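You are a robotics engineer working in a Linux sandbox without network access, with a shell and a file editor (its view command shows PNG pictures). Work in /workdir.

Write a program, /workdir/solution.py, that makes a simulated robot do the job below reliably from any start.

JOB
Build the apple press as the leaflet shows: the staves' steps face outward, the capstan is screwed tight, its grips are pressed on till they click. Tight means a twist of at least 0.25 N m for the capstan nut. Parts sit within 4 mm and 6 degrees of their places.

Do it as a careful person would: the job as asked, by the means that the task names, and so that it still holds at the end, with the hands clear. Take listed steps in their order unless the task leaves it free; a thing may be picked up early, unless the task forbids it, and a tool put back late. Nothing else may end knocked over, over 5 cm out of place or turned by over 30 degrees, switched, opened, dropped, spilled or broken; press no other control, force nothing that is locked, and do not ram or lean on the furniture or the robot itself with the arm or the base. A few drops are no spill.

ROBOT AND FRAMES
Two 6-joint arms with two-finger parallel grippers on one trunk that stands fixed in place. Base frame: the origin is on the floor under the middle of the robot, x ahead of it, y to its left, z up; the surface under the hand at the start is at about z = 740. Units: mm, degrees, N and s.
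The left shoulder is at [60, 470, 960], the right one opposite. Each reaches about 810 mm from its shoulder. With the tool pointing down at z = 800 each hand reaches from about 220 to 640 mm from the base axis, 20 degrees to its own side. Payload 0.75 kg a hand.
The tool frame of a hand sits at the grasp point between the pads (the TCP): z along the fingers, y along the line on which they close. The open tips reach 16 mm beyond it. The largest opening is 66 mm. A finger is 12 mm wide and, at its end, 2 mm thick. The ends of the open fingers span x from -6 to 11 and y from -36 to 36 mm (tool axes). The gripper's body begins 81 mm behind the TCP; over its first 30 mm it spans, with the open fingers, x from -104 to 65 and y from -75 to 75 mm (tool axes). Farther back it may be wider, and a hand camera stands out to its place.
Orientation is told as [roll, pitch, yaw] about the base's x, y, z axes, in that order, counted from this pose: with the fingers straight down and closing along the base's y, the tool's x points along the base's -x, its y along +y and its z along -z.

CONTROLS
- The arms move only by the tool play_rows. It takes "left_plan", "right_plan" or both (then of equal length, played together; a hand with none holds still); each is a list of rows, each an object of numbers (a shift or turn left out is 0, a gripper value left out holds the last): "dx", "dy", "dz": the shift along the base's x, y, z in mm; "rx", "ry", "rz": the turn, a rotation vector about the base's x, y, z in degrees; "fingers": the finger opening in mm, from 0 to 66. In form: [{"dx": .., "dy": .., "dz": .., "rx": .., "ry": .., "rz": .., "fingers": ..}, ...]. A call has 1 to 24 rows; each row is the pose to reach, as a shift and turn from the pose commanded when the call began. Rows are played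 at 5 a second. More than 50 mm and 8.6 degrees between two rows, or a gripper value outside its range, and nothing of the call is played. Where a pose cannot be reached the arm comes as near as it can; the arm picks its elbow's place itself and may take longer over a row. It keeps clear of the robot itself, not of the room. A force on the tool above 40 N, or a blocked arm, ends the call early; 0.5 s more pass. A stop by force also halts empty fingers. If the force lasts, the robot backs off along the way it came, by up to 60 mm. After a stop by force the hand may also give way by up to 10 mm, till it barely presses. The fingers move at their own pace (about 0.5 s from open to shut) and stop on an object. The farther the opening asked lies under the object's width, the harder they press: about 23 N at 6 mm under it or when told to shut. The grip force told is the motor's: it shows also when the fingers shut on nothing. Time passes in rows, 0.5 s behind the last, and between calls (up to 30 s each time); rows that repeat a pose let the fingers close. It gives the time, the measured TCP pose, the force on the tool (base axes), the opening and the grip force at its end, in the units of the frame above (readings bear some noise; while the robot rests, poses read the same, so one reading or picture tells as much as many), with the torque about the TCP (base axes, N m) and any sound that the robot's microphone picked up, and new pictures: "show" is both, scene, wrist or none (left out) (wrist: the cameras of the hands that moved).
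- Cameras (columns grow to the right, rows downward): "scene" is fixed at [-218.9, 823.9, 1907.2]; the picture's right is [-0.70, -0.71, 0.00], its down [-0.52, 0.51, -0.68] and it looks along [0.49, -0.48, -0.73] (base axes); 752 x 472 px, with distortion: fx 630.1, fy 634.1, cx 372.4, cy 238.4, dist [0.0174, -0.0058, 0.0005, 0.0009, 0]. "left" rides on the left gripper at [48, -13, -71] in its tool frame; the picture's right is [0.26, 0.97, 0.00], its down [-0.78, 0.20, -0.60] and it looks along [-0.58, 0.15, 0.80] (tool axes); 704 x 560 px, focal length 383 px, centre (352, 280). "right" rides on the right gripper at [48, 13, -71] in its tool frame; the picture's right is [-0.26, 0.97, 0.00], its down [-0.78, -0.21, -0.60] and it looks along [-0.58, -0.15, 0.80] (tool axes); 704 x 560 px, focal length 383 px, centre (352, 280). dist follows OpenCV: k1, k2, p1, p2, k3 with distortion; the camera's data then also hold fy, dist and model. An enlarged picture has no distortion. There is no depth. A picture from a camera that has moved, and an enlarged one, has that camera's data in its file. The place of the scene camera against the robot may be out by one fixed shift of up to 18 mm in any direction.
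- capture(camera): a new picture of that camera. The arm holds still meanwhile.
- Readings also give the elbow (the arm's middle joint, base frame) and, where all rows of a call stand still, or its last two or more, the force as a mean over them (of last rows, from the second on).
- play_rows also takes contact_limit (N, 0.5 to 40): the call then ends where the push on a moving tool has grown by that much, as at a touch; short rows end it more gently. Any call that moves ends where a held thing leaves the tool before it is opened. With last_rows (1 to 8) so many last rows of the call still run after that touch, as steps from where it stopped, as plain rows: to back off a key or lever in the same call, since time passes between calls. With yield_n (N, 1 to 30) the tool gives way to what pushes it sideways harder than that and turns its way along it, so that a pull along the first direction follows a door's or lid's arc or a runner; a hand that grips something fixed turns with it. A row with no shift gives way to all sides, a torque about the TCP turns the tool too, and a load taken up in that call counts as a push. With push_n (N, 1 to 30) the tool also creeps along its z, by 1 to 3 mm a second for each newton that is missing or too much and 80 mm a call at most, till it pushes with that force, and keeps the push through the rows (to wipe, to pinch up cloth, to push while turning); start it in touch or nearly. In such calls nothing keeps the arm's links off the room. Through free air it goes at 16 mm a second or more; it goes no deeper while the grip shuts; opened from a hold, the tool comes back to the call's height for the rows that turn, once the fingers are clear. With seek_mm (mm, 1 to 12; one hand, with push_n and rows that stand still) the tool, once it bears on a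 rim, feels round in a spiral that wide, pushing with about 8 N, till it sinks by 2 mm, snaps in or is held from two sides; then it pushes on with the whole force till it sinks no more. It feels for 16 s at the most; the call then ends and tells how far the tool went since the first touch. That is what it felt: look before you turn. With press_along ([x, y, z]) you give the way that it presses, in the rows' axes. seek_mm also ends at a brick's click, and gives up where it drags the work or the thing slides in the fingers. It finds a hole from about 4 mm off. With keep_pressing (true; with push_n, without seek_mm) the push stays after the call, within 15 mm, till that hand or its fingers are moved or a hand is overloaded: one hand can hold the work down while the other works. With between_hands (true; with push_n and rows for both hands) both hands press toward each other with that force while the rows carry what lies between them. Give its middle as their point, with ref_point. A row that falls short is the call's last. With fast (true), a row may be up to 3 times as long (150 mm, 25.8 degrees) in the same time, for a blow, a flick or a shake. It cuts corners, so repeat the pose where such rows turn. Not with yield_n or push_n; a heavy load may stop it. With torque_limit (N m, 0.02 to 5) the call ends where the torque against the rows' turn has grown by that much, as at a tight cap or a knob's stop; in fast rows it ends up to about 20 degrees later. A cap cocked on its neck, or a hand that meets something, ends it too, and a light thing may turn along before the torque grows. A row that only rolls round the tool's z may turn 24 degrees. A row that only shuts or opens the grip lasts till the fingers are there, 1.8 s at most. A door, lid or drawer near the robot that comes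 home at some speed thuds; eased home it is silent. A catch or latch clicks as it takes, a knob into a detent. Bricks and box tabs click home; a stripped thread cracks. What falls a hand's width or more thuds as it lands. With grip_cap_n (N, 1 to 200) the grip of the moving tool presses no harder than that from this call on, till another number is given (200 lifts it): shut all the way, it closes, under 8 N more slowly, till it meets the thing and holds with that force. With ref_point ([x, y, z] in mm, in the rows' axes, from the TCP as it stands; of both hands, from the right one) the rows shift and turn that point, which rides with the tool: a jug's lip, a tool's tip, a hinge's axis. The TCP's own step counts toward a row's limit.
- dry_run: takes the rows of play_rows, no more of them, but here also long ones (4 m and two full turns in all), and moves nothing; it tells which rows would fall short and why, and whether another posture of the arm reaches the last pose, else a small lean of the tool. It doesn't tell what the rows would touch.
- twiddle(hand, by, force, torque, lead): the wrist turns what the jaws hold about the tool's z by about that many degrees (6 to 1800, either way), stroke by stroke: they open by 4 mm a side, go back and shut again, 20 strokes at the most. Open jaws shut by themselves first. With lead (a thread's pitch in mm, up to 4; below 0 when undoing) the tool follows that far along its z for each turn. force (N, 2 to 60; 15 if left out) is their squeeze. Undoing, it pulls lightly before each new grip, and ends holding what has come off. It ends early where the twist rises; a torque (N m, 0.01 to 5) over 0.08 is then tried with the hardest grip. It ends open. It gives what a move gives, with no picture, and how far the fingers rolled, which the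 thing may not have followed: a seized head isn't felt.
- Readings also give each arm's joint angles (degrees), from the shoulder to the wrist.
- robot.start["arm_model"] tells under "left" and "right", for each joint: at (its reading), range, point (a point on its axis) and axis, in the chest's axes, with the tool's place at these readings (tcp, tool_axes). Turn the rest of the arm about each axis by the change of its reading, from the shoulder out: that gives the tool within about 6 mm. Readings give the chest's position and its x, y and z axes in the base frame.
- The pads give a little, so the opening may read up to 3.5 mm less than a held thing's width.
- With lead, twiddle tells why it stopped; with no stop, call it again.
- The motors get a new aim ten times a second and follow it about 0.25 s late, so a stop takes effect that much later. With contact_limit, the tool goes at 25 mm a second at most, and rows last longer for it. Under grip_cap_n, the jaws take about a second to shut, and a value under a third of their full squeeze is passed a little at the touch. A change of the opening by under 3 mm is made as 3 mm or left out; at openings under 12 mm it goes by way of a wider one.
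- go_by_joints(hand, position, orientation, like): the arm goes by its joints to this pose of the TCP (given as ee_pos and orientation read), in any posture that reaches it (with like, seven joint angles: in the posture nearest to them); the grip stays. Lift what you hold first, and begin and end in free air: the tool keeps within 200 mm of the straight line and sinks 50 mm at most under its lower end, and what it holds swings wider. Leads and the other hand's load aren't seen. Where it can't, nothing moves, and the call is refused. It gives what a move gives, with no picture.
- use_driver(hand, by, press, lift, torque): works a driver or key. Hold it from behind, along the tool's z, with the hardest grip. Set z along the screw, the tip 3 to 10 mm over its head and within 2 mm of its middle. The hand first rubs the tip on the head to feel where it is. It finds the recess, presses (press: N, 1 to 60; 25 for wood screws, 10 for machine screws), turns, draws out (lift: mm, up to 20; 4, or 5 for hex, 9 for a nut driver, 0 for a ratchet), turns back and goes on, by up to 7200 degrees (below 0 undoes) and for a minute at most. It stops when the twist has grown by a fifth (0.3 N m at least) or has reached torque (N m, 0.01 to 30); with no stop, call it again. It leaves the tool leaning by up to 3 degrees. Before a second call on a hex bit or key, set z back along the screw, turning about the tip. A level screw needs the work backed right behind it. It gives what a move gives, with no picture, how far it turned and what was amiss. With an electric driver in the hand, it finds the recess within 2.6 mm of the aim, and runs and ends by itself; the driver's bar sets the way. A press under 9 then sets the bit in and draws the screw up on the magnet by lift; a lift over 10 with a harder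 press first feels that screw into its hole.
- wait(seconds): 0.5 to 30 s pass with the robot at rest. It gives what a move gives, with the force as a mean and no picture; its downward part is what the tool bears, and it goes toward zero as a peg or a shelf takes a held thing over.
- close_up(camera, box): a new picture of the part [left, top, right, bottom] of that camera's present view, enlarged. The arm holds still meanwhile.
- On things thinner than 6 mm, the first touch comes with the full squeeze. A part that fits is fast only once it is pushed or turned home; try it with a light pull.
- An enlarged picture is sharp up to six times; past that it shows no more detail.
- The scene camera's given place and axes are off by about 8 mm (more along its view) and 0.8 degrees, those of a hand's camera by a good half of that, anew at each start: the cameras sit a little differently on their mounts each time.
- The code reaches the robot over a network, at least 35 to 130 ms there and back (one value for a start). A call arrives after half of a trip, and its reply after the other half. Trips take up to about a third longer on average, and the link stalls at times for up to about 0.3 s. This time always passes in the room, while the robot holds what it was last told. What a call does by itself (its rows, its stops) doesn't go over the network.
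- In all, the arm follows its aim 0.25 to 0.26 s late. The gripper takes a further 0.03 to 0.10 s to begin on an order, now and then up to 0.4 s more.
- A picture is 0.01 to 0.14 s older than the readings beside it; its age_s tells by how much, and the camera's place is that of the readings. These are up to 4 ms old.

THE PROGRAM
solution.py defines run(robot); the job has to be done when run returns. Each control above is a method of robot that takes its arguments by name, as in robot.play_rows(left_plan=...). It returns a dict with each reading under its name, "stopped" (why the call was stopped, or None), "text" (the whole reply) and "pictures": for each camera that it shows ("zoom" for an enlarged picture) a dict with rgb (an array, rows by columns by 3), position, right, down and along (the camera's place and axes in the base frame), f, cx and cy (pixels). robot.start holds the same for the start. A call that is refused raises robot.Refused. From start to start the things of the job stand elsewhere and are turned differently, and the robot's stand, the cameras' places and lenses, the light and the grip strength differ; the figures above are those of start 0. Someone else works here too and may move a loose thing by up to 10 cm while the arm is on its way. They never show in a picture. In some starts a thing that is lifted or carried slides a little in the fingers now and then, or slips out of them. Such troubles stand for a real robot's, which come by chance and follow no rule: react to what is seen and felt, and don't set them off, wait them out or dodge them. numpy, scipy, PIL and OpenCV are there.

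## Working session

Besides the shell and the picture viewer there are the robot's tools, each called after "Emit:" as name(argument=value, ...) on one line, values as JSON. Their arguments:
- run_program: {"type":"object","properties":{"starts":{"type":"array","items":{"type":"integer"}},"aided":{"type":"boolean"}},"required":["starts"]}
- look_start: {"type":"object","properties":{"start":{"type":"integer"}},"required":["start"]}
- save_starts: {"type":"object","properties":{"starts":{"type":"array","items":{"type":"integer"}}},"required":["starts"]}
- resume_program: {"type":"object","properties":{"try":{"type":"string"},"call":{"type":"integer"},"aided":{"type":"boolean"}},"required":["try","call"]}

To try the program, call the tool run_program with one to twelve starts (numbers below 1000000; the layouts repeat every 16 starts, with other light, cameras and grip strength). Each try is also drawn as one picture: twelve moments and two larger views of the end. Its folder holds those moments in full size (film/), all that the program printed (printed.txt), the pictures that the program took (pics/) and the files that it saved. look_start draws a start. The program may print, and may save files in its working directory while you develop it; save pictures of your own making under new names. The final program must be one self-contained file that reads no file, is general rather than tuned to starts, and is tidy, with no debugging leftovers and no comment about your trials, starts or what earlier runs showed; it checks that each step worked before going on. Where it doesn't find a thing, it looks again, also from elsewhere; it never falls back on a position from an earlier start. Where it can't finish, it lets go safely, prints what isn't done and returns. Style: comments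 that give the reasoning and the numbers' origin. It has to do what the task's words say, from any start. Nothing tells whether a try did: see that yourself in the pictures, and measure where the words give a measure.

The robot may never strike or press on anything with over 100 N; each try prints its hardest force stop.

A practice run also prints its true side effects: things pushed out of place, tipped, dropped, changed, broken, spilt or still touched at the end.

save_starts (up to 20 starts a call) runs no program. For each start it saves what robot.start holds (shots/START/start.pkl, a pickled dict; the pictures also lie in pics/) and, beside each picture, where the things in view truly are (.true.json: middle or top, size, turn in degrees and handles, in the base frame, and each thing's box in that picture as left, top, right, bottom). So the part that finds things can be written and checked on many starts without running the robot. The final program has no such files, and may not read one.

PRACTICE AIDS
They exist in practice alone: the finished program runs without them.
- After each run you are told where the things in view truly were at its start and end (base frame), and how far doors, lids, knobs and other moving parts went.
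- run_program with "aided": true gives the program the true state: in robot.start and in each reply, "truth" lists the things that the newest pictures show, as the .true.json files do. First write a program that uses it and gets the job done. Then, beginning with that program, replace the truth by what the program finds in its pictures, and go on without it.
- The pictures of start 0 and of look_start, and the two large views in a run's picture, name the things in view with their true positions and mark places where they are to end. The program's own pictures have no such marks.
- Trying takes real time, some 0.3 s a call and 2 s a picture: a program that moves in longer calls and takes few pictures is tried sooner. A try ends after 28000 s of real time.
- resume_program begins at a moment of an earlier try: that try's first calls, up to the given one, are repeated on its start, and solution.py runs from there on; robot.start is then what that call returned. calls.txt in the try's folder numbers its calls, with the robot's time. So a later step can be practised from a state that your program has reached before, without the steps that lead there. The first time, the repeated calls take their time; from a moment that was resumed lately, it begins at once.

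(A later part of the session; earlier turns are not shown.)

```bash
cd /workdir; cat src/55_arm.py src/60_space.py
```

```text
# ---------------------------------------------------------------- moving a soft arm

OPEN = 66.0


class Stopped(Trouble):
    """The robot ended a move by itself."""


class Friction:
    """How far a joint's aim must lie beyond the place where it is to stop.

    A joint sags with its load, and sticks within a band that widens with the load. The
    figures come from slow moves up and down; each settled move refines them.
    """

    def __init__(self):
        # Per joint, in degrees: sag per N m, band, band per N m, and a rest that follows what is carried.
        self.values = np.array([[0, 0.12, 0, 0], [-0.185, 0.73, 0.062, 0], [-0.14, 0.25, 0.08, 0],
                                [0, 0.12, 0, 0], [-0.5, 0.2, 0, 0], [0, 0.15, 0, 0]]) * DEG
        doubt = np.array([[0, 0.04, 0, 0.02], [0.02, 0.15, 0.015, 0.08], [0.04, 0.1, 0.02, 0.08],
                          [0, 0.05, 0, 0.05], [0.3, 0.06, 0, 0.05], [0, 0.05, 0, 0.05]]) * DEG
        self.covariance = doubt[:, :, None] ** 2 * np.eye(4)

    @staticmethod
    def terms(load, way):
        return np.stack([load, way, way * abs(load), np.ones_like(load)], -1)

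    def lead(self, load, way):
        return dot(self.terms(load, way), self.values)

    def learn(self, load, way, lead, noise):
        for joint in np.nonzero(way)[0]:
            terms, covariance = self.terms(load, way)[joint], self.covariance[joint]
            covariance[3, 3] += (0.015 * DEG) ** 2
            variance = terms @ covariance @ terms + noise[joint] ** 2
            surprise = lead[joint] - terms @ self.values[joint]
            if surprise ** 2 < 12 * variance:
                gain = covariance @ terms / variance
                self.values[joint] += gain * surprise
                covariance -= np.outer(gain, gain) * variance


class Arm:
    """One arm, commanded in true joint angles."""

    # Readings kept well inside the joints' ranges, away from a straight elbow or wrist,
    # and from postures in which the hand comes near its own arm.
    LOWEST = np.array([-110, -40, 33, -165, 14, -168]) * DEG
    HIGHEST = np.array([110, 69, 145, 165, 114, 168]) * DEG
    # N m per radian that a joint trails its aim, and how many N m friction leaves unsure. The
    # lag tells a push far better than the force reading does, which is 20 N out along a stretched arm.
    STIFFNESS = np.array([110, 310, 410, 50, 115, 18.0])
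    UNSURE = np.array([0.4, 2.0, 1.5, 3.0, 0.4, 1.0])

    def __init__(self, robot, hand, calibration, heard):
        self.robot, self.hand, self.calibration, self.heard = robot, hand, calibration, heard
        self.geometry, self.friction = calibration.geometry[hand], Friction()
        self.reply = {key: value for key, value in robot.start.items() if key.startswith(hand)}
        self.aim = read_tool(self.reply, hand)  # the pose last commanded, from which rows count
        self.anchored = False  # whether that pose is truly known
        self.held = None  # a part, with its pose in the tool's frame
        self.pinched = 0.0  # the gap at which the fingers first held it

    @property
    def offsets(self):
        return self.calibration.offsets(self.hand)

    @property
    def readings(self):
        return self.geometry.joints(read_tool(self.reply, self.hand))

    @property
    def joints(self):
        return self.readings + self.offsets

    @property
    def tool(self):
        return self.geometry.tool(self.joints)

    @property
    def gap(self):
        return self.reply[self.hand + "_finger_gap"]

    def allows(self, joints, slack=0.0):
        return ((joints - self.offsets > self.LOWEST - slack) & (joints - self.offsets < self.HIGHEST + slack)).all(-1)

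    def strain(self, joints):
        """A cost that grows toward the limits; a nearly straight elbow is the least exact."""
        room = np.minimum(joints - self.offsets - self.LOWEST, self.HIGHEST - joints + self.offsets)
        return dot(np.exp(-np.maximum(room, 0) / (np.array([6, 4, 12, 10, 8, 8]) * DEG)), [1, 1, 2, 1, 1.5, 1])

    def load(self, joints):
        """Gravity's torque on each joint in N m, from rough masses in kg."""
        shoulder, elbow, wrist, palm, tool = self.geometry.links(joints)
        at = [link[..., :3, 3] for link in (shoulder, elbow, wrist, tool)]
        masses = [(1, 0.8, 0.3 * at[0] + 0.7 * at[1]), (2, 0.75, 0.38 * at[1] + 0.62 * at[2]),
                  (4, 0.75, 0.57 * at[2] + 0.43 * at[3]), (4, self.held.kind.mass if self.held else 0, at[3])]
        result = np.zeros(np.shape(joints))
        for joint, link in ((1, shoulder), (2, elbow), (4, palm)):
            for last, mass, centre in masses:
                if last >= joint:
                    result[..., joint] += 9.81e-3 * mass * dot(np.cross(UP, centre - link[..., :3, 3]), link[..., :3, 1])
        return result

    def note(self, reply):
        self.reply.update({key: value for key, value in reply.items() if key.startswith(self.hand)})
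        self.heard.update(re.findall("[a-z]+", str(reply.get("heard") or "")))

    def anchor(self):
        """Command the present pose outright, since rows count from a pose that no reading tells."""
        aim = self.geometry.tool(self.readings + self.friction.lead(self.load(self.joints), np.zeros(6)))
        angles = Rotation.from_matrix((aim @ TOOL_DOWN)[:3, :3]).as_euler("xyz", degrees=True)
        with suppress(self.robot.Refused):  # then it is tried again before the next move
            self.note(self.robot.go_by_joints(hand=self.hand, position=aim[:3, 3].tolist(), orientation=angles.tolist(),
                                              like=list(self.reply[self.hand + "_joint angles"])))
            self.aim, self.anchored = aim, True

    def play(self, path, ways, fingers=None):
        """Play true joint angles as rows, each led by what friction asks for the way that its joints go."""
        if not self.anchored:
            self.anchor()
        aims = []
        for aim in self.geometry.tool(path - self.offsets + self.friction.lead(self.load(path), ways)):
            last = aims[-1] if aims else self.aim
            step = step_of(inverse(last) @ aim)
            pieces = int(max(norm(step[:3]) / 48, norm(step[3:]) / (8.3 * DEG))) + 1
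            aims += [last @ nudge(step * k / pieces) for k in range(1, pieces + 1)]
        for first in range(0, len(aims), 24):
            rows = []
            for aim in aims[first:first + 24]:
                change = np.r_[aim[:3, 3] - self.aim[:3, 3], step_of(aim @ inverse(self.aim))[3:] / DEG]
                rows.append(dict(zip(("dx", "dy", "dz", "rx", "ry", "rz"), change.tolist())))
                if fingers is not None:
                    rows[-1]["fingers"] = float(fingers)
            reply = self.robot.play_rows(**{self.hand + "_plan": rows})
            self.note(reply)
            self.aim = aim
            if reply["stopped"] or "out of reach" in reply["text"]:
                self.aim, self.anchored = read_tool(reply, self.hand), False
                raise Stopped(f"the {self.hand} arm was stopped: {reply['stopped'] or 'out of reach'}")

    def follow(self, path, fingers=None, free=True, hold=2):
        """Go along joint angles, one row each, and rest with the aim in the middle of the sticking band.

        An aim left at the band's edge would let the arm creep on. Only a free move teaches
        the friction model.
        """
        start = self.joints
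        steps = np.diff(np.r_[[start], path], axis=0)
        ways = np.clip(steps / (0.02 * DEG), -1, 1)
        path = np.r_[[start], path, np.repeat(path[-1:], hold + 1, 0)]
        ways = np.r_[0.8 * ways[:1], ways, np.repeat(ways[-1:], hold, 0), np.zeros((1, 6))]
        lead = self.friction.lead(self.load(path[-1]), ways[-2])
        self.play(path, ways, fingers)
        if free:
            went = (self.joints - path[max(len(path) - hold - 6, 0)]) * ways[-2]
            # Each call's aim comes out some 0.35 mm and 0.15 degrees off.
            noise = np.sqrt(np.linalg.inv(self.geometry.jacobian(path[-1])) ** 2 @ np.repeat([0.35, 0.15 * DEG], 3) ** 2)
            way = np.where((went > 0.03 * DEG) & (abs(ways[-2]) == 1), ways[-2], 0)
            self.friction.learn(self.load(path[-1]), way, lead + path[-1] - self.joints, noise + 0.03 * DEG)

    def travel(self, corners, fingers=None, speed=30.0):
        """Go through joint-space corners, easing in and out of each leg; speed is in mm a row."""
        last = self.joints
        path = [] if fingers is None or abs(fingers - self.gap) < 2 else [last] * 2
        for corner in corners:
            rows = int(1.5 * self.distance(last, corner) / speed) + 2
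            path += [last + (corner - last) * (1 - np.cos(np.pi * k / rows)) / 2 for k in range(1, rows + 1)]
            last = corner
        self.follow(np.array(path), fingers)

    @staticmethod
    def distance(first, second):
        """About how far the hand's parts travel between two postures."""
        return norm((second - first) * [600, 600, 400, 260, 260, 200])

    def line(self, tool, speed):
        """Joint angles along a straight line to a tool pose, and which of them the arm can get to."""
        step = step_of(inverse(self.tool) @ tool)
        rows = int((norm(step[:3]) + 100 * norm(step[3:])) / speed) + 1
        path = self.geometry.joints(self.tool @ nudge(step * np.arange(1, rows + 1)[:, None] / rows))
        return path, np.minimum.accumulate(self.allows(path, np.array([5, 1, 5, 6, 6, 4]) * DEG))

    def slide(self, tool, speed=8.0, free=True):
        path, possible = self.line(tool, speed)
        if not possible.all():
            raise Trouble(f"the {self.hand} arm can't reach that far")
        self.follow(path, free=free)

    def rise(self, height, speed=8.0):
        """Go straight up, as far as the arm can."""
        path, possible = self.line(shift(z=height) @ self.tool, speed)
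        if possible.any():
            self.follow(path[possible], free=False)

    def settle(self, tool, point=np.zeros(3), within=0.6, tries=4):
        """Correct till a point that rides with the tool is over its place; height may be off by more."""
        def error():
            return norm((place(self.tool, point[None]) - place(tool, point[None]))[0] * [1, 1, 0.4])

        for _ in range(tries):
            if error() < within and norm(step_of(inverse(tool) @ self.tool)[3:]) < 0.6 * DEG:
                break
            self.follow(self.geometry.joints(tool)[None])
        if error() > within + 4:
            self.anchored = False
            raise Trouble(f"the {self.hand} hand stays {error():.0f} mm off its aim")

    def set_fingers(self, opening, rows=3):
        self.play(np.repeat(self.joints[None], rows, 0), np.zeros((rows, 6)), opening)

    def levers(self, point):
        """N m on each joint for a newton along x, y and z at a point that rides with the tool."""
        jacobian = self.geometry.jacobian(self.joints)
        return (jacobian[:3] + np.cross(jacobian[3:].T, self.tool[:3, :3] @ point).T) / 1000

    def push(self, point, force):
        """Aim so far past the present posture that a point which can't move pushes with this force, and no other way."""
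        aim = self.joints + force @ self.levers(point) / self.STIFFNESS
        self.play(np.repeat(aim[None], 6, 0), np.zeros((6, 6)))

    def felt(self, point, aim):
        """The force with which a point pushes, from how far the joints trail an aim."""
        levers = self.levers(point) / self.UNSURE
        return np.linalg.solve(levers @ levers.T + np.eye(3) / 30 ** 2, levers @ ((aim - self.joints) * self.STIFFNESS / self.UNSURE))


# ---------------------------------------------------------------- free space

class Relief:
    """The height of everything on the table, on a 1 mm grid, and the same grown sideways by several reaches."""

    CORNER, SIZE = np.array([150, -900]), np.array([850, 1750])
    REACHES = np.array([0, 1, 2, 3, 4, 6, 8, 11, 15, 20, 25])
    FAR = 25.0

    def __init__(self, table, things, edge=0.0):
        self.table, self.edge = table, edge  # the table's height, and the x of its near edge
        top = np.zeros(self.SIZE[::-1], np.int16)  # in quarter millimetres
        faces = [place(frame, shape.faces[shape.normals @ frame[2, :3] > 0.01]) for shape, frame in things]
        for face in sorted(np.concatenate(faces), key=lambda face: face[:, 2].max()):
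            corners = np.round((face[:, :2] - self.CORNER) * 16).astype(np.int32)
            cv2.fillConvexPoly(top, corners, max(int(4 * (face[:, 2].max() - table)), 0), shift=4)
        layers = []
        for reach in range(self.REACHES[-1] + 1):
            if reach in self.REACHES:
                layers.append(top)
            top = cv2.dilate(top, cv2.getStructuringElement(cv2.MORPH_RECT if reach % 2 else cv2.MORPH_CROSS, (3, 3)))
        self.layers = cv2.merge(layers).reshape(-1, len(layers))

    def cells(self, points):
        index = np.clip(points[..., :2] - self.CORNER + 0.5, 0, self.SIZE - 1).astype(np.int32)
        return index[..., 1] * self.SIZE[0] + index[..., 0]

    def height(self, points, layer=0):
        return self.table + self.layers[self.cells(points), layer] / 4

    def tall(self, points, layer=0):
        """Whether the points are at something taller than the press, such as the leaflet."""
        return self.height(points, layer) > self.table + 250

    def gap_under(self, points):
        """How high the points are over what might bear them; nothing stays on a tall thing."""
        return points[..., 2] - np.where(self.tall(points, 5), self.table, self.height(points, 5))

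    def clearance(self, points):
        """Each point's distance from the nearest thing, up to FAR; below zero inside one."""
        cells, level = self.cells(points), points[..., 2] - self.table
        near = level - self.layers[cells, -1] / 4 < self.FAR
        above = (level[near, None] - self.layers[cells[near]] / 4).astype(np.float32)
        beside = np.hypot(np.maximum(above[:, 1:], 0), (self.REACHES[:-1] + 0.5).astype(np.float32)).min(1)
        result = np.full(level.shape, self.FAR)
        result[near] = np.minimum(np.minimum(above[:, 0], beside), self.FAR)
        return result

    def shows(self, eyes, points):
        """Whether the line from each point to its eye runs free."""
        heading = unit(eyes - points)[..., None, :]
        along = points[..., None, :] + heading * np.r_[8:60:5, 60:200:9][:, None]
        return (along[..., 2] > self.height(along)).all(-1)


class Around:
    """The room round a part, which a height map would fill in under it."""

    def __init__(self, relief, part):
        self.relief, self.part = relief, part

    def clearance(self, points):
        local, shape = place(inverse(self.part.frame), points), self.part.kind.shape
        near, result = norm(local - shape.middle) < shape.radius + 8, self.relief.clearance(points)
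        result[near] = np.minimum(result[near], self.part.kind.skin.query(local[near], distance_upper_bound=8)[0] - 2)
        return result


class Body:
    """Points on an arm and what it carries, to try against a relief."""

    def __init__(self, arm):
        self.arm = arm
        self.fingers = np.concatenate([finger.surface(5.0)[0] + [0, side * 1e-3, 0] for finger, side in zip(FINGERS, (1, -1))])
        self.palm = palm_shape(arm.hand).surface(11.0)[0]
        self.forearm = box(-28, 28, -32, 32, -200, 25).surface(22.0)[0]

    def room(self, relief, joints, gap):
        """At each posture, the fingers' clearance and that of the rest. The farther from the fingertips, the more room is kept."""
        gap = np.broadcast_to(gap, len(joints))
        if len(joints) > 300:  # in portions, to spare memory
            return np.hstack([self.room(relief, joints[k:k + 300], gap[k:k + 300]) for k in range(0, len(joints), 300)])
        _, _, wrist, _, tool = self.arm.geometry.links(joints)
        fingers = self.fingers + np.sign(self.fingers[:, 1:2]) * [0, 0.5, 0] * gap[:, None, None]
        near, far = ((relief.clearance(place(tool, points)) - 0.03 * np.maximum(-points[..., 2], 0)).min(-1)
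                     for points in (fingers, self.palm))
        return near, np.minimum(far, relief.clearance(place(wrist, self.forearm)).min(-1) - 8)

    def clearance(self, relief, joints, gap, cargo=np.zeros((0, 3))):
        """The least clearance at each posture, with points that the hand carries; these have to stay over the table.

        The lowest 30 mm over the table count as taken, since a part may have been moved there unseen.
        """
        points = place(self.arm.geometry.tool(joints), np.r_[cargo, [TIP]])
        inside = points[..., 0].mean(-1) - relief.edge + (0 if len(cargo) else np.inf)
        return np.min([*self.room(relief, joints, gap), relief.clearance(points).min(-1),
                       points[..., 2].min(-1) - relief.table - 30, inside], 0)

    def route(self, relief, goal, gap, cargo):
        """Corners of a free way in joint space. While none is found, the search gets finer and then the margin smaller."""
        for margin, count in ((16, 150 if len(cargo) else 60), (16, 250), (11, 250), (8, 250), (8, 250)):
            if corners := self.road(relief, np.array([self.arm.joints, goal]), gap, cargo, margin, count):
                return corners
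        raise Trouble(f"the {self.arm.hand} arm finds no free way")

    def road(self, relief, ends, gap, cargo, margin, count):
        """The shortest way between two postures on a random road map, whose legs are tried only when used."""
        arm = self.arm
        stems = arm.geometry.joints(shift(z=np.arange(0, 221, 20))[:, None] @ arm.geometry.tool(ends))
        stems = np.where(arm.allows(stems)[..., None], stems, ends)
        tight = np.maximum.accumulate(self.clearance(relief, stems.reshape(-1, 6), gap, cargo).reshape(-1, 2)).ravel() - 1.5

        def free(first, second, margin=margin):
            path = first + (second - first) * np.linspace(0, 1, int(arm.distance(first, second) / 12) + 3)[:, None]
            # Near an end that is itself in a tight place, and straight above it, the margin starts from what there is.
            needed = tight + 0.2 * np.maximum(arm.distance(path[:, None], stems.reshape(-1, 6)) - 10, 0)
            return (self.clearance(relief, path, gap, cargo) >= np.minimum(needed.min(1), margin)).all()

        if free(*ends):
            return [ends[1]]
        nodes = ends[0] + (ends[1] - ends[0]) * RANDOM.uniform(-0.1, 1.1, (count, 1)).clip(0, 1)
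        # Most of the detours lift the hand and draw it in.
        nodes += RANDOM.normal([0, -12, 3, 0, -4, 0], [6, 9, 12, 9, 12, 9], (count, 6)) * RANDOM.uniform(0.3, 3.5, (count, 1)) * DEG
        nodes = np.r_[stems[1::2].reshape(-1, 6), nodes[self.clearance(relief, nodes, gap, cargo) > margin]]
        nodes = np.r_[ends, nodes[arm.allows(nodes)]]
        cost, tried = arm.distance(nodes[:, None], nodes) + 60, set()
        if len(cargo):  # a part is carried low, so that it can't fall far
            cost += 4 * np.maximum(place(arm.geometry.tool(nodes), cargo)[..., 2].min(1) - relief.table - 170, 0)
        cost[0, 1] = np.inf
        for _ in range(400):
            before = dijkstra(cost, indices=0, return_predecessors=True)[1]
            chain = [1]
            while chain[0] > 0:
                chain.insert(0, before[chain[0]])
            if chain[0] < 0:
                break
            for leg in zip(chain, chain[1:]):
                if leg not in tried and not free(*nodes[list(leg)]):
                    cost[leg] = np.inf
                    break
                tried.add(leg)
            else:
                return list(nodes[chain[1:]])
        return None


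def finger_occluders(tool, gap):
    """The fingers, a little nearer to the camera and to each other than they are, so that their edges are hidden too."""
    return [(finger, tool @ shift(0.6, side * (gap / 2 - 0.7), 0.7)) for finger, side in zip(FINGERS, (1, -1))] + [
        (finger, tool @ shift(0.6, side * (gap / 2 + 0.7), 0.7)) for finger, side in zip(FINGERS, (1, -1))]


def vantage_points(arm, targets, distances, elevations, count=4000):
    """Random reachable postures whose camera has one of the targets in the part of its picture above the fingers."""
    targets = np.atleast_2d(targets)
    targets = targets[RANDOM.integers(len(targets), size=count)]
    bearing, roll = RANDOM.uniform(-np.pi, np.pi, (2, count))
    looking = (pose(position=targets) @ turn(2, bearing) @ turn(1, (90 + RANDOM.uniform(*elevations, count)) * DEG)
               @ turn(2, roll) @ shift(z=-RANDOM.uniform(*distances, count)))
    cameras = looking @ turn(1, RANDOM.normal(0, 4, count) * DEG) @ turn(0, -RANDOM.uniform(12, 22, count) * DEG)
    joints = arm.geometry.joints(cameras @ inverse(arm.calibration.mount(arm.hand)))
    return joints[arm.allows(joints)]


def in_view(arm, joints, points, relief=None):
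    """Per posture and point, whether the camera would show it past the open fingers."""
    mount, tools = arm.calibration.mount(arm.hand), arm.geometry.tool(joints)
    in_tool = place(inverse(tools), points)
    local = place(inverse(mount), in_tool)
    # The picture spans 0.92 and 0.73 of the distance to either side; a margin is left for the arm's errors.
    seen = (abs(local[..., 0]) < 0.85 * local[..., 2]) & (abs(local[..., 1]) < 0.67 * local[..., 2])
    for finger, frame in finger_occluders(np.eye(4), OPEN - 6)[:2]:
        seen[seen] = ~finger.hides(mount[:3, 3] - frame[:3, 3], in_tool[seen] - frame[:3, 3])
    if relief:
        posture, point = np.nonzero(seen)
        seen[seen] = relief.shows((tools @ mount)[posture, :3, 3], points[point])
    return seen
```

```bash
cd /workdir; cat src/80_handling.py
```

```text
# ---------------------------------------------------------------- taking and setting down

def apart(kind, first, second):
    """How far any point of a part lies from where it would be at another pose."""
    return norm(place(first, kind.points) - place(second, kind.points)).max(-1)


class Handling(Planner):
    """Moves parts, and deals with those that have been moved or have slipped."""

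    tight = False  # whether the capstan nut is screwed home

    def find(self, kind, every=False):
        """The loose parts of a kind. A lost one is looked for nearby; all over the table too, if no other is left or every one is wanted."""
        def known():
            return [part for part in self.loose if part.kind is kind]

        while self.missing()[kind] and kind in self.last_seen and self.search(kind, (110, 220)):
            pass
        while self.missing()[kind] and (every or not known()) and self.search(kind, (110, 300, 1000)):
            pass
        self.last_seen.pop(kind, None)
        if not known():
            raise Trouble(f"the {kind.name} isn't to be found")
        return known()

    def look_at(self, arm, kind, frame, tool, again=False):
        """A picture of a part from a little behind and above a tool pose, where the arm errs as it will there; again, from elsewhere."""
        back, up, side = RANDOM.uniform([0, 15, -25 - 35 * again], [100, 90, 25 + 35 * again], (150, 3)).T
        joints = arm.geometry.joints(shift(z=up) @ tool @ shift(0, side, -back))
        joints = joints[arm.allows(joints)]
        joints = joints[self.bodies[arm.hand].clearance(self.relief, joints, OPEN) > 10]
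        if not len(joints):
            joints = self.nearest(arm, vantage_points(arm, frame[:3, 3], (180, 320), (45, 90)))[None]
        upper = place(frame, kind.points[kind.normals @ frame[2, :3] > -0.1])
        seen = in_view(arm, joints, upper[::len(upper) // 60 + 1], self.relief).mean(1)
        away, fresh = (norm((arm.geometry.tool(joints) - other)[:, :3, 3]) for other in (tool, arm.tool))
        self.go(arm, joints[np.argmax(seen - away / 600 + again * fresh / 300 - 0.1 * arm.strain(joints))], OPEN)
        return self.shoot(arm)

    def approach(self, plan):
        """Come to just above the grasp, measuring the part from farther off and again from there."""
        arm, part, kind, planned = plan.arm, plan.part, plan.part.kind, plan.part.frame
        for again in (False, True):
            picture = self.look_at(arm, kind, planned, plan.tool, again)
            if fit := measure(kind, [picture.covered(self.things([part]))], planned, 3, 3, 0.15):
                part.frame = fit.frame
                self.remap()
                break
        else:
            self.lose(part)
        if self.observe([picture], part) or not fit or apart(kind, part.frame, planned) > 8:
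            raise Trouble(f"things round the {kind.name} aren't where they were")
        self.go(arm, arm.geometry.joints(raised(plan.tool, 30)), taking_gap(plan.width))
        fit = fit_shape(kind.shape, [self.shoot(arm).covered(self.things([part]))], part.frame,
                        resting_doubt(kind, part.frame, 1, 1))
        if fit.count > 40 and fit.share < 0.3:
            raise Trouble(f"the {kind.name} has moved")

    def pinch(self, plan):
        """Come down to the grasp and close on the part. If it isn't as wide as it should be, it doesn't lie as was thought."""
        arm, tool = plan.arm, plan.tool
        try:
            arm.slide(raised(tool, 8))
            arm.settle(raised(tool, 8), PAD, 1.2)
            arm.slide(tool, 3)
            arm.settle(tool, PAD, 1.0, 2)
            arm.set_fingers(0, 5)
            if not -4.5 < arm.gap - plan.width < 2.5:  # the pads give, so the gap reads up to 3.5 mm under the width
                raise Trouble(f"the {arm.hand} fingers closed to {arm.gap:.0f} mm, not {plan.width:.0f}")
        except Trouble:
            self.lose(plan.part)
            arm.set_fingers(taking_gap(plan.width))
            arm.slide(raised(tool, 25), free=False)
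            raise

    def take(self, plan):
        arm, part = plan.arm, plan.part
        self.approach(plan)
        self.pinch(plan)
        in_hand = inverse(arm.tool) @ part.frame
        arm.held, arm.pinched = Part(part.kind, shift(y=(plan.in_hand - in_hand)[1, 3]) @ in_hand), arm.gap  # the pads centre it
        self.loose.remove(part)
        self.remap()
        if part.kind is not STAVE or part.frame[2, 2] < 0.9:  # an upright stave may stand in a groove
            self.draw_out(arm)
        self.lift_clear(arm)
        if self.check_hold(arm) and norm(step_of(inverse(in_hand) @ arm.held.frame)[3:]) > 15 * DEG:
            raise Trouble(f"the {part.kind.name} has swung in the fingers")

    def draw_out(self, arm):
        """Move a part sideways that lies on the table under or close beside something, like the spout, on which it would catch."""
        moves = pose(position=(turn(2, np.arange(16) * np.pi / 8)[:, None] @ shift(np.arange(0, 71, 5), 0, 4))[..., :3, 3])
        points = place(moves @ arm.tool @ arm.held.frame, arm.held.kind.points)
        under, close = ((self.relief.height(points, layer) > points[..., 2] + 4).mean(-1) for layer in (0, 5))
        if close[0, 0] and points[..., 2].min() < self.table + 8:
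            steps = close[:, 1:] + 0.002 * self.pose_costs(arm, moves[:, 1:] @ arm.tool, [arm.gap], 40, self.relief)
            costs = np.where(close[:, 1:], np.inf, np.where(under[:, 1:] > under[0, 0], np.inf, steps).cumsum(1))
            if costs.min() < np.inf:
                goal = moves[:, 1:].reshape(-1, 4, 4)[costs.argmin()] @ arm.tool
                arm.rise(4, 2)
                arm.slide(goal, 4, free=False)

    def lift_clear(self, arm):
        """Go straight up till the held part is out of whatever it stood in or on."""
        heights = np.arange(35, 140, 10)
        points = place(shift(z=heights) @ arm.tool @ arm.held.frame, arm.held.kind.points)
        arm.rise(heights[np.argmax(self.relief.clearance(points).min(1) > 2)], 6)

    def check_hold(self, arm):
        """Measure how the part sits in the fingers. Gives the picture with the part covered, or None if it can't be made out."""
        held = arm.held
        if held.kind is STAVE and arm.pinched - 2.5 > arm.gap > 1:
            # Seen from its end, a stave hardly shows a slide; but the fingers have passed from its body to its thin top.
            arm.pinched, held.frame = arm.gap, held.frame @ shift(z=-17)
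            raise Trouble("the stave has slid down in the fingers")
        picture = self.shoot(arm)
        tool = picture.frame @ inverse(self.calibration.mount(arm.hand))
        # The pads fix the part along their line; it may shift between them and swing about that line.
        lever = np.eye(6)
        lever[:3, 3:] = np.cross(np.eye(3), held.frame[:3, 3] - PAD).T
        for slide, swing in ((1.5, 2.5), (5, 12), (7, 35)):
            doubt = respread(lever @ spread(slide, 0.6, slide, 1.5, swing, 1.5) @ lever.T, held.frame)
            fit = fit_shape(held.kind.shape, [picture.covered(self.things())], tool @ held.frame, doubt)
            if fit.share > 0.5:
                held.frame = inverse(tool) @ fit.frame
                return picture.covered([(held.kind.shape, fit.frame)])
        return None

    def sight_support(self, arm, picture, support):
        """Measure what the held part goes on in the same picture as the part, so that the arm's errors drop out."""
        if support is None:
            self.sight_base(picture.covered(self.things()[1:]), self.base, self.calibration.base_doubt(arm.hand, arm.readings))
        else:
            self.refit(support, picture, spread(2, 2, 2, 1, 1, 2.5))

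    def refit(self, part, picture, doubt):
        """Measure a part on the press anew; says whether it was seen."""
        guess = part.frame
        if part.kind is NUT:  # the spindle holds it, so errors needn't add up from fit to fit
            guess = shift(z=NUT_SEAT if self.tight else guess[2, 3]) @ turn(2, yaw_of(guess))
        fit = fit_shape(part.kind.shape, [picture.covered(self.things([part]))], self.base @ guess, doubt)
        if fit.count < 30 or fit.found < 0.42 * fit.count + 10:  # the fewer the edges, the more easily they fit by chance
            return False
        change = inverse(self.base) @ fit.frame @ inverse(part.frame)
        for moved in [part] + self.placed(GRIP) * (part.kind is NUT):  # the grips ride on the nut
            moved.frame = change @ moved.frame
        for slot, stave in product(SLOTS, self.placed(STAVE) * (part.kind is HOOP)):  # and the staves' tops go with the hoop
            if apart(STAVE, slot, stave.frame) < 20:
                stave.frame = nudge(np.r_[slot[:3, 3], np.cross(UP, part.frame[:3, 3]) / STAVE_TOP]) @ pose(slot[:3, :3])
        self.remap()
        return True

    def insert(self, plan, seats, entry, rest, support=None):
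        """Lower the held part to rest mm above one of its seats, and give that seat in the base's frame.

        Seats are given on the support, or else on the base. Entry is the height over a seat at which the part first engages.
        """
        arm, held = plan.arm, plan.arm.held

        def goals():
            return self.base @ (np.eye(4) if support is None else support.frame) @ seats

        def tool_at(rise, offset=(0, 0)):
            return shift(*offset, rise) @ goals()[chosen] @ inverse(held.frame)

        chosen = apart(held.kind, goals(), plan.goal).argmin()
        self.go(arm, arm.geometry.joints(tool_at(entry + 18)))
        # A picture tells least about distance, so further tries go along the line of sight first.
        sight = unit((arm.tool @ held.frame - arm.tool @ arm.geometry.mount)[:2, 3])
        for along, across in ((0, 0), (0, 0), (2, 0), (-2, 0), (0, 2), (0, -2), (4, 0), (-4, 0)):
            offset = along * sight + across * sight[::-1] * [1, -1]
            for _ in range(3):
                before = tool_at(0)
                if not (picture := self.check_hold(arm)):
                    raise Trouble(f"the {held.kind.name} can't be made out in the fingers")
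                self.sight_support(arm, picture, support)
                if apart(held.kind, held.frame, plan.in_hand) > 6:
                    if (goal := self.easiest(arm, shift(z=rest) @ goals(), entry + 10)) is None:
                        raise Trouble(f"the {held.kind.name} sits too badly in the fingers")
                    chosen = apart(held.kind, goals(), goal).argmin()
                if apart(held.kind, tool_at(0) @ held.frame, before @ held.frame) < 4:
                    break
                self.go(arm, arm.geometry.joints(tool_at(entry + 14)))
            arm.slide(tool_at(entry + 5, offset), 4)
            arm.settle(tool_at(entry + 5, offset), held.frame[:3, 3])
            arm.slide(tool_at(max(entry - 9, rest), offset), 2, free=False)
            if (arm.tool @ held.frame - goals()[chosen])[2, 3] < entry - 4:
                arm.slide(tool_at(rest), 5, free=False)
                return inverse(self.base) @ goals()[chosen]
            arm.slide(tool_at(entry + 14), 4, free=False)
        raise Trouble(f"the {held.kind.name} doesn't go in")

    def lay_down(self, arm, spot):
        """Set the held part on the table."""
        held = arm.held
        self.go(arm, arm.geometry.joints(shift(z=25) @ spot @ inverse(held.frame)))
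        with suppress(Trouble):
            self.check_hold(arm)
        tool = spot @ inverse(held.frame)
        arm.slide(shift(z=6) @ tool, 5)
        arm.settle(shift(z=6) @ tool, held.frame[:3, 3], 2.0)
        arm.slide(shift(z=-3) @ tool, 1.5, free=False)
        spot = pose(spot[:3, :3], np.r_[(arm.tool @ held.frame)[:2, 3], spot[2, 3]])
        self.release(arm, self.loose, spot, 40)

    def release(self, arm, parts, frame, rise):
        """Let go of the held part, which then is one of these parts and at this pose."""
        arm.set_fingers(leaving_gap(arm.gap + 1), 4)
        parts.append(Part(arm.held.kind, frame))
        arm.held = None
        self.remap()
        arm.rise(rise)

    def put_aside(self, arm):
        """Set the held part on a free spot: in its usual way of lying, or in another, or else at whatever slant the hand can manage."""
        kind, spots = arm.held.kind, self.free_spots(arm.held.kind, arm)
        level = (spots[:, None] @ kind.likes).reshape(-1, 4, 4)
        usual = angle_between(level[:, 2, :3], kind.rests[0, 2, :3]) < 0.1
        hanging = pose((shut_hands()[::7] @ arm.held.frame)[:, :3, :3]) @ shift(*-kind.shape.middle)
        hanging = shift(z=-place(hanging, kind.points)[..., 2].min(1)) @ hanging
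        floors = shift(*np.unique(place(spots, kind.shape.middle[None])[:, 0, :2].round(-1), axis=0).T, self.table)
        for goals in (level[usual], level[~usual], (floors[:, None] @ hanging).reshape(-1, 4, 4)):
            if (goal := self.easiest(arm, goals, 30)) is not None:
                self.lay_down(arm, goal)
                if not kind.is_level(goal):  # it topples
                    self.lose(self.loose[-1])
                return
        raise Trouble(f"the {kind.name} can't be set down anywhere")

    def recover(self):
        """After a trouble, leave the hands empty and in free air."""
        for arm in (arm for arm in self.arms.values() if arm.hand not in self.away):
            if arm.held:
                arm.set_fingers(0)
                if arm.gap < 1:
                    self.last_seen[arm.held.kind] = arm.tool @ arm.held.frame
                    arm.held = None
            if arm.held:
                self.lift_clear(arm)
                self.put_aside(arm)
            elif self.bodies[arm.hand].clearance(self.relief, arm.joints[None], arm.gap)[0] < 15:
                arm.rise(40)

    def shove(self, plan):
        """Make a push. A stave that serves for it is stood back in its place."""
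        arm, part, tool = plan.arm, plan.part, plan.start
        if plan.grasp:
            self.take(plan.grasp)
            self.go(arm, arm.geometry.joints(shift(z=45) @ plan.start @ inverse(arm.held.frame)))
            self.check_hold(arm)
            tool = plan.start @ inverse(arm.held.frame)
        else:
            self.go(arm, arm.geometry.joints(shift(z=40) @ tool), 0)
        arm.slide(tool, 5)
        arm.settle(tool, TIP, 2.0, 2)
        part.frame = plan.travel @ part.frame
        self.lose(part)
        arm.slide(plan.travel @ tool, 4, free=False)
        arm.slide(shift(*-8 * unit(plan.travel[:3, 3])) @ arm.tool, 4, free=False)
        arm.rise(45)
        if plan.grasp:
            home = inverse(self.base) @ plan.grasp.part.frame
            self.release(arm, self.loose, self.base @ self.insert(plan.grasp, home[None], RACK_TOP - RACK_PLACES[0, 2, 3], 0), 40)

    def bring(self, kind, seats, entry, rest, finish, support=None):
        """Take a part of a kind to one of its seats, by way of pushes and spots on the table if need be, and finish it there."""
        for _ in range(6):
            if strays := self.strays(kind):
                self.move_aside(strays)
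                continue
            parts, goals = self.find(kind), self.base @ (np.eye(4) if support is None else support.frame) @ seats
            for part in parts:
                if kind.astray(part.frame, goals).min() < 4:  # it fell into its place
                    self.loose.remove(part)
                    self.built.append(Part(kind, inverse(self.base) @ goals[apart(kind, part.frame, goals).argmin()]))
                    return
            plan = self.plan(parts, shift(z=rest + 1) @ goals, entry - rest + 18)
            if isinstance(plan, Shove):
                self.shove(plan)
                continue
            self.take(plan)
            if plan.final:
                finish(plan.arm, self.insert(plan, seats, entry, rest, support))
                return
            self.lay_down(plan.arm, plan.goal)
        raise Trouble(f"no grasp gets the {kind.name} to its place")

    def bring_forward(self, coming):
        """Move one of the parts that the press would shut in, and say whether there was any.

        For each kind, coming gives what will stand on the press when its turn comes.
        """
        def shut_in(part):
            later = self.relief_of(self.things([other for other in self.loose if other is not part]) + coming[part.kind])
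            return min(self.take_costs(arm, part, later).min() for arm in self.arms.values()) > 4.5

        parts = self.strays() or [part for kind in coming for part in self.find(kind, every=True) if shut_in(part)]
        if parts:
            self.move_aside(parts)
        return bool(parts)

    def strays(self, wanted=None):
        """The parts that have fallen on the press, but for those of a wanted kind. Whatever has gone missing is looked for first."""
        for kind in list(self.last_seen):
            self.find(kind)
        return [part for part in self.loose if part.kind is not wanted and self.on_press(part)]

    def move_aside(self, parts):
        """Lay one of these parts on a free spot in easy reach, or else push one."""
        for part in parts:
            takes = {(arm, part): self.take_costs(arm, part, self.relief) for arm in self.arms.values()}
            if plan := self.plan_relay(takes, {arm: np.zeros((1, len(part.kind.grasps[1]))) for arm in self.arms.values()}):
                self.take(plan)
                self.lay_down(plan.arm, plan.goal)
                return
        if not (plan := cheapest(map(self.plan_shove, parts))):
            raise Trouble(f"no hand can get at the {parts[0].kind.name}")
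        self.shove(plan)
```

```bash
cd /workdir; cat src/90_job.py
```

```text
# ---------------------------------------------------------------- the job

SLOTS = turn(2, np.arange(8) * 45 * DEG) @ shift(SLOT_RADIUS)
CRANK_RADIUS = 47.0  # between the nut's hub and the staves
TWIST = 600.0  # N mm: over twice what is asked, since it is known only to about a quarter
PATIENCE = 14  # troubles in one step, before the job is given up


class Job(Handling):
    def __init__(self, robot):
        super().__init__(robot)
        self.within_reach = self.tried = self.centred = False
        self.clicked = 0

    def todo(self):
        """The steps that remain, in the leaflet's order, each with its name."""
        lacking = Counter(PARTS) - Counter(part.kind for part in self.built)
        steps = [(self.rack is None, "look over the table", self.prepare),
                 (not self.within_reach, "bring the parts within reach", self.bring_within_reach),
                 *[(lacking[kind], f"put the {kind.name} on the spindle", partial(self.stack, kind))
                   for kind in (STRAINER, BOARD, SPACER, COLLAR)],
                 (lacking[STAVE], "stand a stave in a slot", self.stand_stave),
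                 (lacking[HOOP], "put the hoop on the staves", self.put_hoop),
                 (lacking[NUT], "put the capstan nut on the spindle", self.put_nut),
                 (not self.tight, "screw the capstan nut tight", self.screw_down),
                 (len(self.placed(GRIP)) - self.clicked, "press the grip on till it clicks", self.press_grip),
                 (lacking[GRIP], "put a grip on the capstan", self.put_grip),
                 (not self.tried, "try the nut with the grips on", self.try_nut),
                 (not self.centred, "centre the basket", self.centre_basket)]
        return [(name, step) for count, name, step in steps for _ in range(count)]

    def work(self):
        """Always take the first step that isn't done, so that what has come undone is made good."""
        troubles, upset = Counter(), False
        while (todo := self.todo()) and troubles[len(todo)] < PATIENCE:
            (name, step), self.setbacks = todo[0], troubles[len(todo)]
            try:
                if upset:
                    self.recover()
                upset = False
                step()
            except (Trouble, self.robot.Refused) as trouble:
                print(f"Trying to {name}: {trouble}.")
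                troubles[len(todo)] += 1
                upset = True
        self.stand_clear()
        print("Not done: " + "; ".join(name for name, _ in todo) + "." if todo else "The press is built.")

    def stand_clear(self):
        """Set down what is held and take the hands away. A part that can't be set down stays held, since it would fall."""
        for _ in range(4):
            try:
                self.recover()
                for arm in self.arms.values():
                    self.withdraw(arm)
                return
            except (Trouble, self.robot.Refused) as trouble:
                print(f"Trying to take the hands away: {trouble}.")

    @property
    def nearer_arm(self):
        return min(self.arms.values(), key=lambda arm: norm(arm.geometry.shoulder - self.base[:3, 3]))

    def prepare(self):
        self.find_base()
        for arm in sorted(self.arms.values(), key=lambda arm: norm(arm.geometry.shoulder - self.base[:3, 3])):
            self.calibrate(arm)
        self.survey()

    def bring_within_reach(self):
        """Parts behind the press can be got at only while it is low."""
        stack = [(BOARD.shape, self.base @ shift(z=14)), (SPACER.shape, self.base @ shift(z=68))]
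        basket = stack + [(STAVE.shape, self.base @ slot) for slot in SLOTS]
        coming = {**dict.fromkeys((STRAINER, BOARD, SPACER, COLLAR), stack), **dict.fromkeys((HOOP, NUT, GRIP), basket), STAVE: stack}
        for _ in range(8 - self.setbacks):  # what can't be moved now gets another chance when its turn comes
            if not self.bring_forward(coming):
                break
        self.within_reach = True

    def leave(self, arm, seat, rise):
        """Let go of a part over its seat and see that it has got there, the right way round."""
        tool, kind = arm.tool, arm.held.kind
        try:
            self.release(arm, self.built, seat, rise)
            part, pictures = self.built[-1], [self.shoot(arm)]
            doubt = spread(1.5, 1.5, 3, 1.5, 1.5, 0.1 if kind.sides == ROUND else 5 if kind is NUT else 1.5)
            while not self.refit(part, pictures[-1], doubt) or self.flipped(part, pictures):
                if len(pictures) == 3:
                    raise Trouble(f"the {kind.name} isn't seen in its place")
                pictures.append(self.look_at(arm, kind, self.base @ seat, tool, True))
            if kind is NUT:  # it may sit at any turn
                seat = seat @ turn(2, yaw_of(inverse(seat) @ part.frame))
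            # A grip rests a little higher till it is pressed on.
            if kind.astray(part.frame, seat) > (7 if kind is GRIP else 4):
                raise Trouble(f"the {kind.name} doesn't sit in its place")
            part.frame = seat
            self.remap()
        except Trouble:
            if not arm.held:
                self.lose(self.built[-1])
            raise

    def flipped(self, part, pictures):
        fits = flip_fits(part.kind, [picture.covered(self.things([part])) for picture in pictures], self.base @ part.frame)
        return max(fit.surplus for fit in fits) > fits[0].surplus + CLEAR_LEAD

    def stack(self, kind):
        level = max((place(part.frame, part.kind.points)[:, 2].max() for part in self.built), default=0.0)
        entry = SPINDLE_TOP - level
        self.bring(kind, shift(z=level) @ kind.likes, entry, 2, partial(self.leave, rise=entry + 18))

    def stand_stave(self):
        """Fill the slot that would be hardest to get at with all the others filled."""
        empty = [slot for slot in SLOTS if all(apart(STAVE, slot, part.frame) > 20 for part in self.placed(STAVE))]

        def hardship(slot):
            relief = self.relief_of(self.things() + [(STAVE.shape, self.base @ other) for other in empty if other is not slot])
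            return sum(min(self.leave_costs(arm, STAVE, self.base @ slot[None], 36, relief).min(), 6) for arm in self.arms.values())

        self.bring(STAVE, max(empty, key=hardship)[None], SLOT_TOP, 1, partial(self.leave, rise=36))

    def put_hoop(self):
        """The inner finger has no room beside a stave, so the hoop is let go half way down their tops."""
        self.bring(HOOP, shift(z=STAVE_STEP) @ HOOP.likes, STAVE_TOP - STAVE_STEP, 10, partial(self.leave, rise=34))

    def put_nut(self):
        seats = shift(z=NUT_START) @ turn(2, np.arange(ROUND) * 2 * np.pi / ROUND)
        self.bring(NUT, seats, SPINDLE_TOP - NUT_START, -4, partial(self.leave, rise=35))

    # ---- the capstan nut

    def screw_down(self):
        """Push the bar round with a shut hand, half a turn a stroke, along the side on which the hand moves away from its shoulder.

        The hand leans back, so on the other side the finger's shank would meet the bar first.
        """
        nut, centre, arm = self.placed(NUT)[0], self.base[:3, 3], self.nearer_arm
        outward = shift(*centre) @ turn(2, np.arctan2(*(centre - arm.geometry.shoulder)[1::-1]))

        def tools(angles, level, lean):
            spots = shift(CRANK_RADIUS * np.cos(angles), CRANK_RADIUS * np.sin(angles), level)
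            return outward @ spots @ TOOL_DOWN @ turn(1, -lean) @ shift(*-TIP)

        lean = next((lean for lean in np.arange(20, 50, 5) * DEG
                     if arm.strain(arm.geometry.joints(tools(0.0, NUT_START + 48, lean))) < 1.0), 50 * DEG)
        if self.setbacks:
            self.sight_nut(arm)
        for _ in range(30):
            level = nut.frame[2, 3]
            # The finger comes down 28 degrees behind the bar and leaves it some 30 degrees past straight ahead.
            first = (yaw_of(inverse(outward) @ self.base @ nut.frame) + 10 * DEG) % np.pi + 18 * DEG
            self.go(arm, arm.geometry.joints(tools(first, level + 45, lean)), 0)
            arm.slide(tools(first, level + 8, lean), 6)
            arm.settle(tools(first, level + 8, lean), TIP, 2.0, 2)
            if level > NUT_SEAT + 2.2:
                arc = np.linspace(first, -5 * DEG, int(first / (6 * DEG)) + 2)[1:]
                arm.follow(arm.geometry.joints(tools(arc, level + 8, lean)), free=False)
                tight = False
            else:
                tight = self.wind(arm, TIP, first + 5 * DEG, 14 * DEG)
            last = np.arctan2(*place(inverse(outward) @ arm.tool, TIP[None])[0, 1::-1]) % (2 * np.pi)
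            arm.slide(tools(last + 12 * DEG, level + 8, lean), 4, free=False)
            arm.rise(40)
            turned = wrap(last - first + np.pi / 2) - np.pi / 2
            nut.frame = (shift(z=level + PITCH * turned / (2 * np.pi))
                         @ turn(2, yaw_of(inverse(self.base) @ outward) + last - (15 if tight else 27) * DEG))
            self.remap()
            self.sight_nut(arm, self.shoot(arm))
            if tight:
                self.tight = True
                return
        raise Trouble("the capstan nut doesn't get tight")

    def sight_nut(self, arm, picture=None):
        """Measure how far the nut has been turned; if it isn't where it was thought to be, from elsewhere and at any turn."""
        nut = self.placed(NUT)[0]
        if picture and self.refit(nut, picture, spread(0.5, 0.5, 2, 1, 1, 10)):
            return
        for _ in range(3):
            self.go(arm, self.nearest(arm, vantage_points(arm, place(self.base, nut.middle[None]), (200, 300), (45, 80))), OPEN)
            if self.refit(nut, self.shoot(arm), spread(0.7, 0.7, 3, 1.5, 1.5, 45)):
                return
        if not self.tight and nut.frame[2, 3] > NUT_START - 2 * PITCH:  # any lower, the thread holds it
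            self.lose(nut)
        raise Trouble("the capstan nut isn't seen on the spindle")

    def wind(self, arm, point, sweep, ahead):
        """Carry a point of the tool clockwise round the spindle by steps, feeling the twist; says whether the nut got tight.

        The bar lies ahead of the point by an angle. Each step is sized to add what force is still wanted.
        """
        start, force = arm.tool, 0.0
        spoke = (place(start, point[None])[0] - self.base[:3, 3]) * [1, 1, 0]
        lever, angle = norm(spoke) * np.cos(ahead), 0.0
        try:
            for _ in range(60):
                now = place(arm.tool, point[None])[0] - self.base[:3, 3]
                angle += wrap(np.arctan2(spoke[1], spoke[0]) - np.arctan2(now[1], now[0]) - angle)
                if angle > sweep or force * lever > TWIST:
                    break
                normal = np.cross(turn(2, -angle - ahead)[:3, :3] @ unit(spoke), UP)
                levers = normal @ arm.levers(point)
                lag = levers / arm.STIFFNESS
                step = min(0.6 * (TWIST / lever - force) * 1000 * (lag @ levers) / lever + 2 * DEG, 10 * DEG)
                aim = arm.geometry.joints(shift(*(turn(2, -angle - step)[:3, :3] @ spoke - spoke)) @ start) + force * lag
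                arm.follow(aim[None], free=False)
                force = max(normal @ arm.felt(point, aim), 0)
        except Stopped:
            return force * lever > TWIST / 2
        arm.push(point, np.zeros(3))
        return force * lever > TWIST

    def put_grip(self):
        """The fingers slip at about 18 N, less than a grip may need, so it is set on its pin and pressed from above."""
        nut = self.placed(NUT)[0]
        pins = [pin for pin in shift(np.array([PIN_RADIUS, -PIN_RADIUS]), 0, BAR_TOP)
                if all(norm((nut.frame @ pin - grip.frame)[:3, 3]) > 20 for grip in self.placed(GRIP))]
        self.heard.clear()
        self.bring(GRIP, np.concatenate([pin @ GRIP.likes for pin in pins]), PIN_TOP - BAR_TOP, 0, partial(self.leave, rise=35), nut)

    def press_grip(self):
        """Press straight down on the grip with the lower corner of a shut hand, harder and harder till it snaps."""
        grip = self.placed(GRIP)[-1]
        if "snap" not in self.heard:
            spot = place(self.base @ grip.frame, np.array([[0, 0, GRIP_TOP + 8]]))
            arm, corner, _ = self.poise(spot, lambda leans: TIP - np.outer(np.sign(leans), [6, 0, 0]), lambda arm: np.zeros(1))
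            with suppress(Stopped):
                arm.slide(shift(z=-9) @ arm.tool, 2, free=False)
                for force in range(8, 45, 6):
                    if "snap" in self.heard or place(arm.tool, corner[None])[0, 2] < spot[0, 2] - 16:  # or nothing bears the hand
                        break
                    arm.push(corner, -force * UP)
            arm.rise(30)
            if "snap" not in self.heard:
                self.sight_nut(arm)
                if not self.refit(grip, self.look_at(arm, GRIP, self.base @ grip.frame, arm.tool), spread(2.5, 2.5, 2, 2, 2, 0.1)):
                    self.lose(grip)
                raise Trouble("the grip doesn't click")
        self.clicked += 1

    def poise(self, spots, points, cost):
        """Bring a point of a shut hand to one of these spots, from above, in the least awkward way; gives the arm, the point and which spot.

        The point may depend on the hand's lean; the cost is a further one, per arm and spot.
        """
        leans = np.tile(LEANS, ROUND)
        points = points(leans)
        tools = shift(*spots.T)[:, None] @ shut_hands() @ shift(*(TIP - points).T)
        costs = {arm: self.pose_costs(arm, tools, [0], 30, self.relief) + abs(leans) + cost(arm)[:, None] for arm in self.arms.values()}
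        arm = min(costs, key=lambda arm: costs[arm].min())
        if costs[arm].min() == np.inf:
            raise Trouble("no hand can get there")
        spot, way = np.unravel_index(costs[arm].argmin(), tools.shape[:2])
        self.go(arm, arm.geometry.joints(shift(z=30) @ tools[spot, way]), 0)
        arm.slide(tools[spot, way], 5)
        arm.settle(tools[spot, way], points[way], 1.0)
        return arm, points[way], spot

    def try_nut(self):
        """Pressing the grips on can ease the nut, so push one of them round till it is tight again."""
        if self.setbacks:
            self.sight_nut(self.nearer_arm)
        frame = self.base @ self.placed(NUT)[0].frame
        spots = place(frame @ NUT.likes @ turn(2, 24 * DEG), np.array([[PIN_RADIUS, 0, BAR_TOP + 14]]))[:, 0]
        spokes = unit(spots - frame[:3, 3])
        # A push across the arm's reach is the one that is felt best.
        arm, _, _ = self.poise(spots, lambda leans: np.tile(TIP, (len(leans), 1)),
                               lambda arm: 1 - abs(spokes @ unit(frame[:3, 3] - arm.geometry.shoulder)))
        start = arm.tool
        tight = self.wind(arm, TIP, 35 * DEG, 8 * DEG)
        arm.slide(start, 4, free=False)
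        arm.rise(40)
        if not tight:
            raise Trouble("the capstan nut doesn't get tight")
        self.tried = True

    # ---- the basket

    def centre_basket(self):
        """The staves can lean in their slots, so that a touch may leave the hoop 7 mm off centre. Push it back, watching it."""
        hoop = self.placed(HOOP)[0]
        for _ in range(6):
            self.sight_hoop(hoop)
            if norm(hoop.frame[:2, 3]) < 2.2:
                self.centred = True
                return
            # The push goes on the outside of the hoop, or on the inside of a stave across from there.
            sides = [self.base @ hoop.frame @ like for like in HOOP.likes if (hoop.frame @ like)[:2, 0] @ unit(hoop.frame[:2, 3]) > 0.7]
            spots = np.concatenate([place(side, np.array([[85.0, 0, 4], [-48, 0, 4]])) for side in sides])
            arm, _, spot = self.poise(spots, lambda leans: np.tile(TIP, (len(leans), 1)), lambda arm: np.zeros(1))
            start, way = arm.tool, -sides[spot // 2][:3, 0]
            wanted = -self.base[:3, :3] @ hoop.frame[:3, 3] @ way
            self.refit(hoop, self.shoot(arm), spread(2, 2, 1, 1, 1, 2))
            before = self.base @ hoop.frame
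            for travel in np.arange(1.5, 13 + wanted, 1.5):
                arm.slide(shift(*travel * way) @ start, 2, free=False)
                self.refit(hoop, self.shoot(arm), spread(1.5, 1.5, 0.5, 0.5, 0.5, 1))
                if (self.base @ hoop.frame - before)[:3, 3] @ way > wanted - 1:
                    break
            arm.slide(start, 4, free=False)
            arm.rise(40)
        raise Trouble("the hoop doesn't stay centred")

    def sight_hoop(self, hoop):
        """Measure the hoop against the base in one picture from high above."""
        arm = self.nearer_arm
        rim = place(self.base @ hoop.frame @ HOOP.likes, np.array([[72.0, 0, 16]]))[:, 0]
        for _ in range(3):
            joints = vantage_points(arm, rim.mean(0), (190, 300), (50, 90), 12000)
            self.go(arm, self.nearest(arm, joints[in_view(arm, joints, rim).all(1)]), OPEN)
            picture = self.shoot(arm)
            self.sight_support(arm, picture, None)
            if self.refit(hoop, self.picture(*self.shots[-1]), spread(4, 4, 1, 1, 1, 3)):
                return
        raise Trouble("the hoop isn't seen in its place")


def run(robot):
    Job(robot).work()
```

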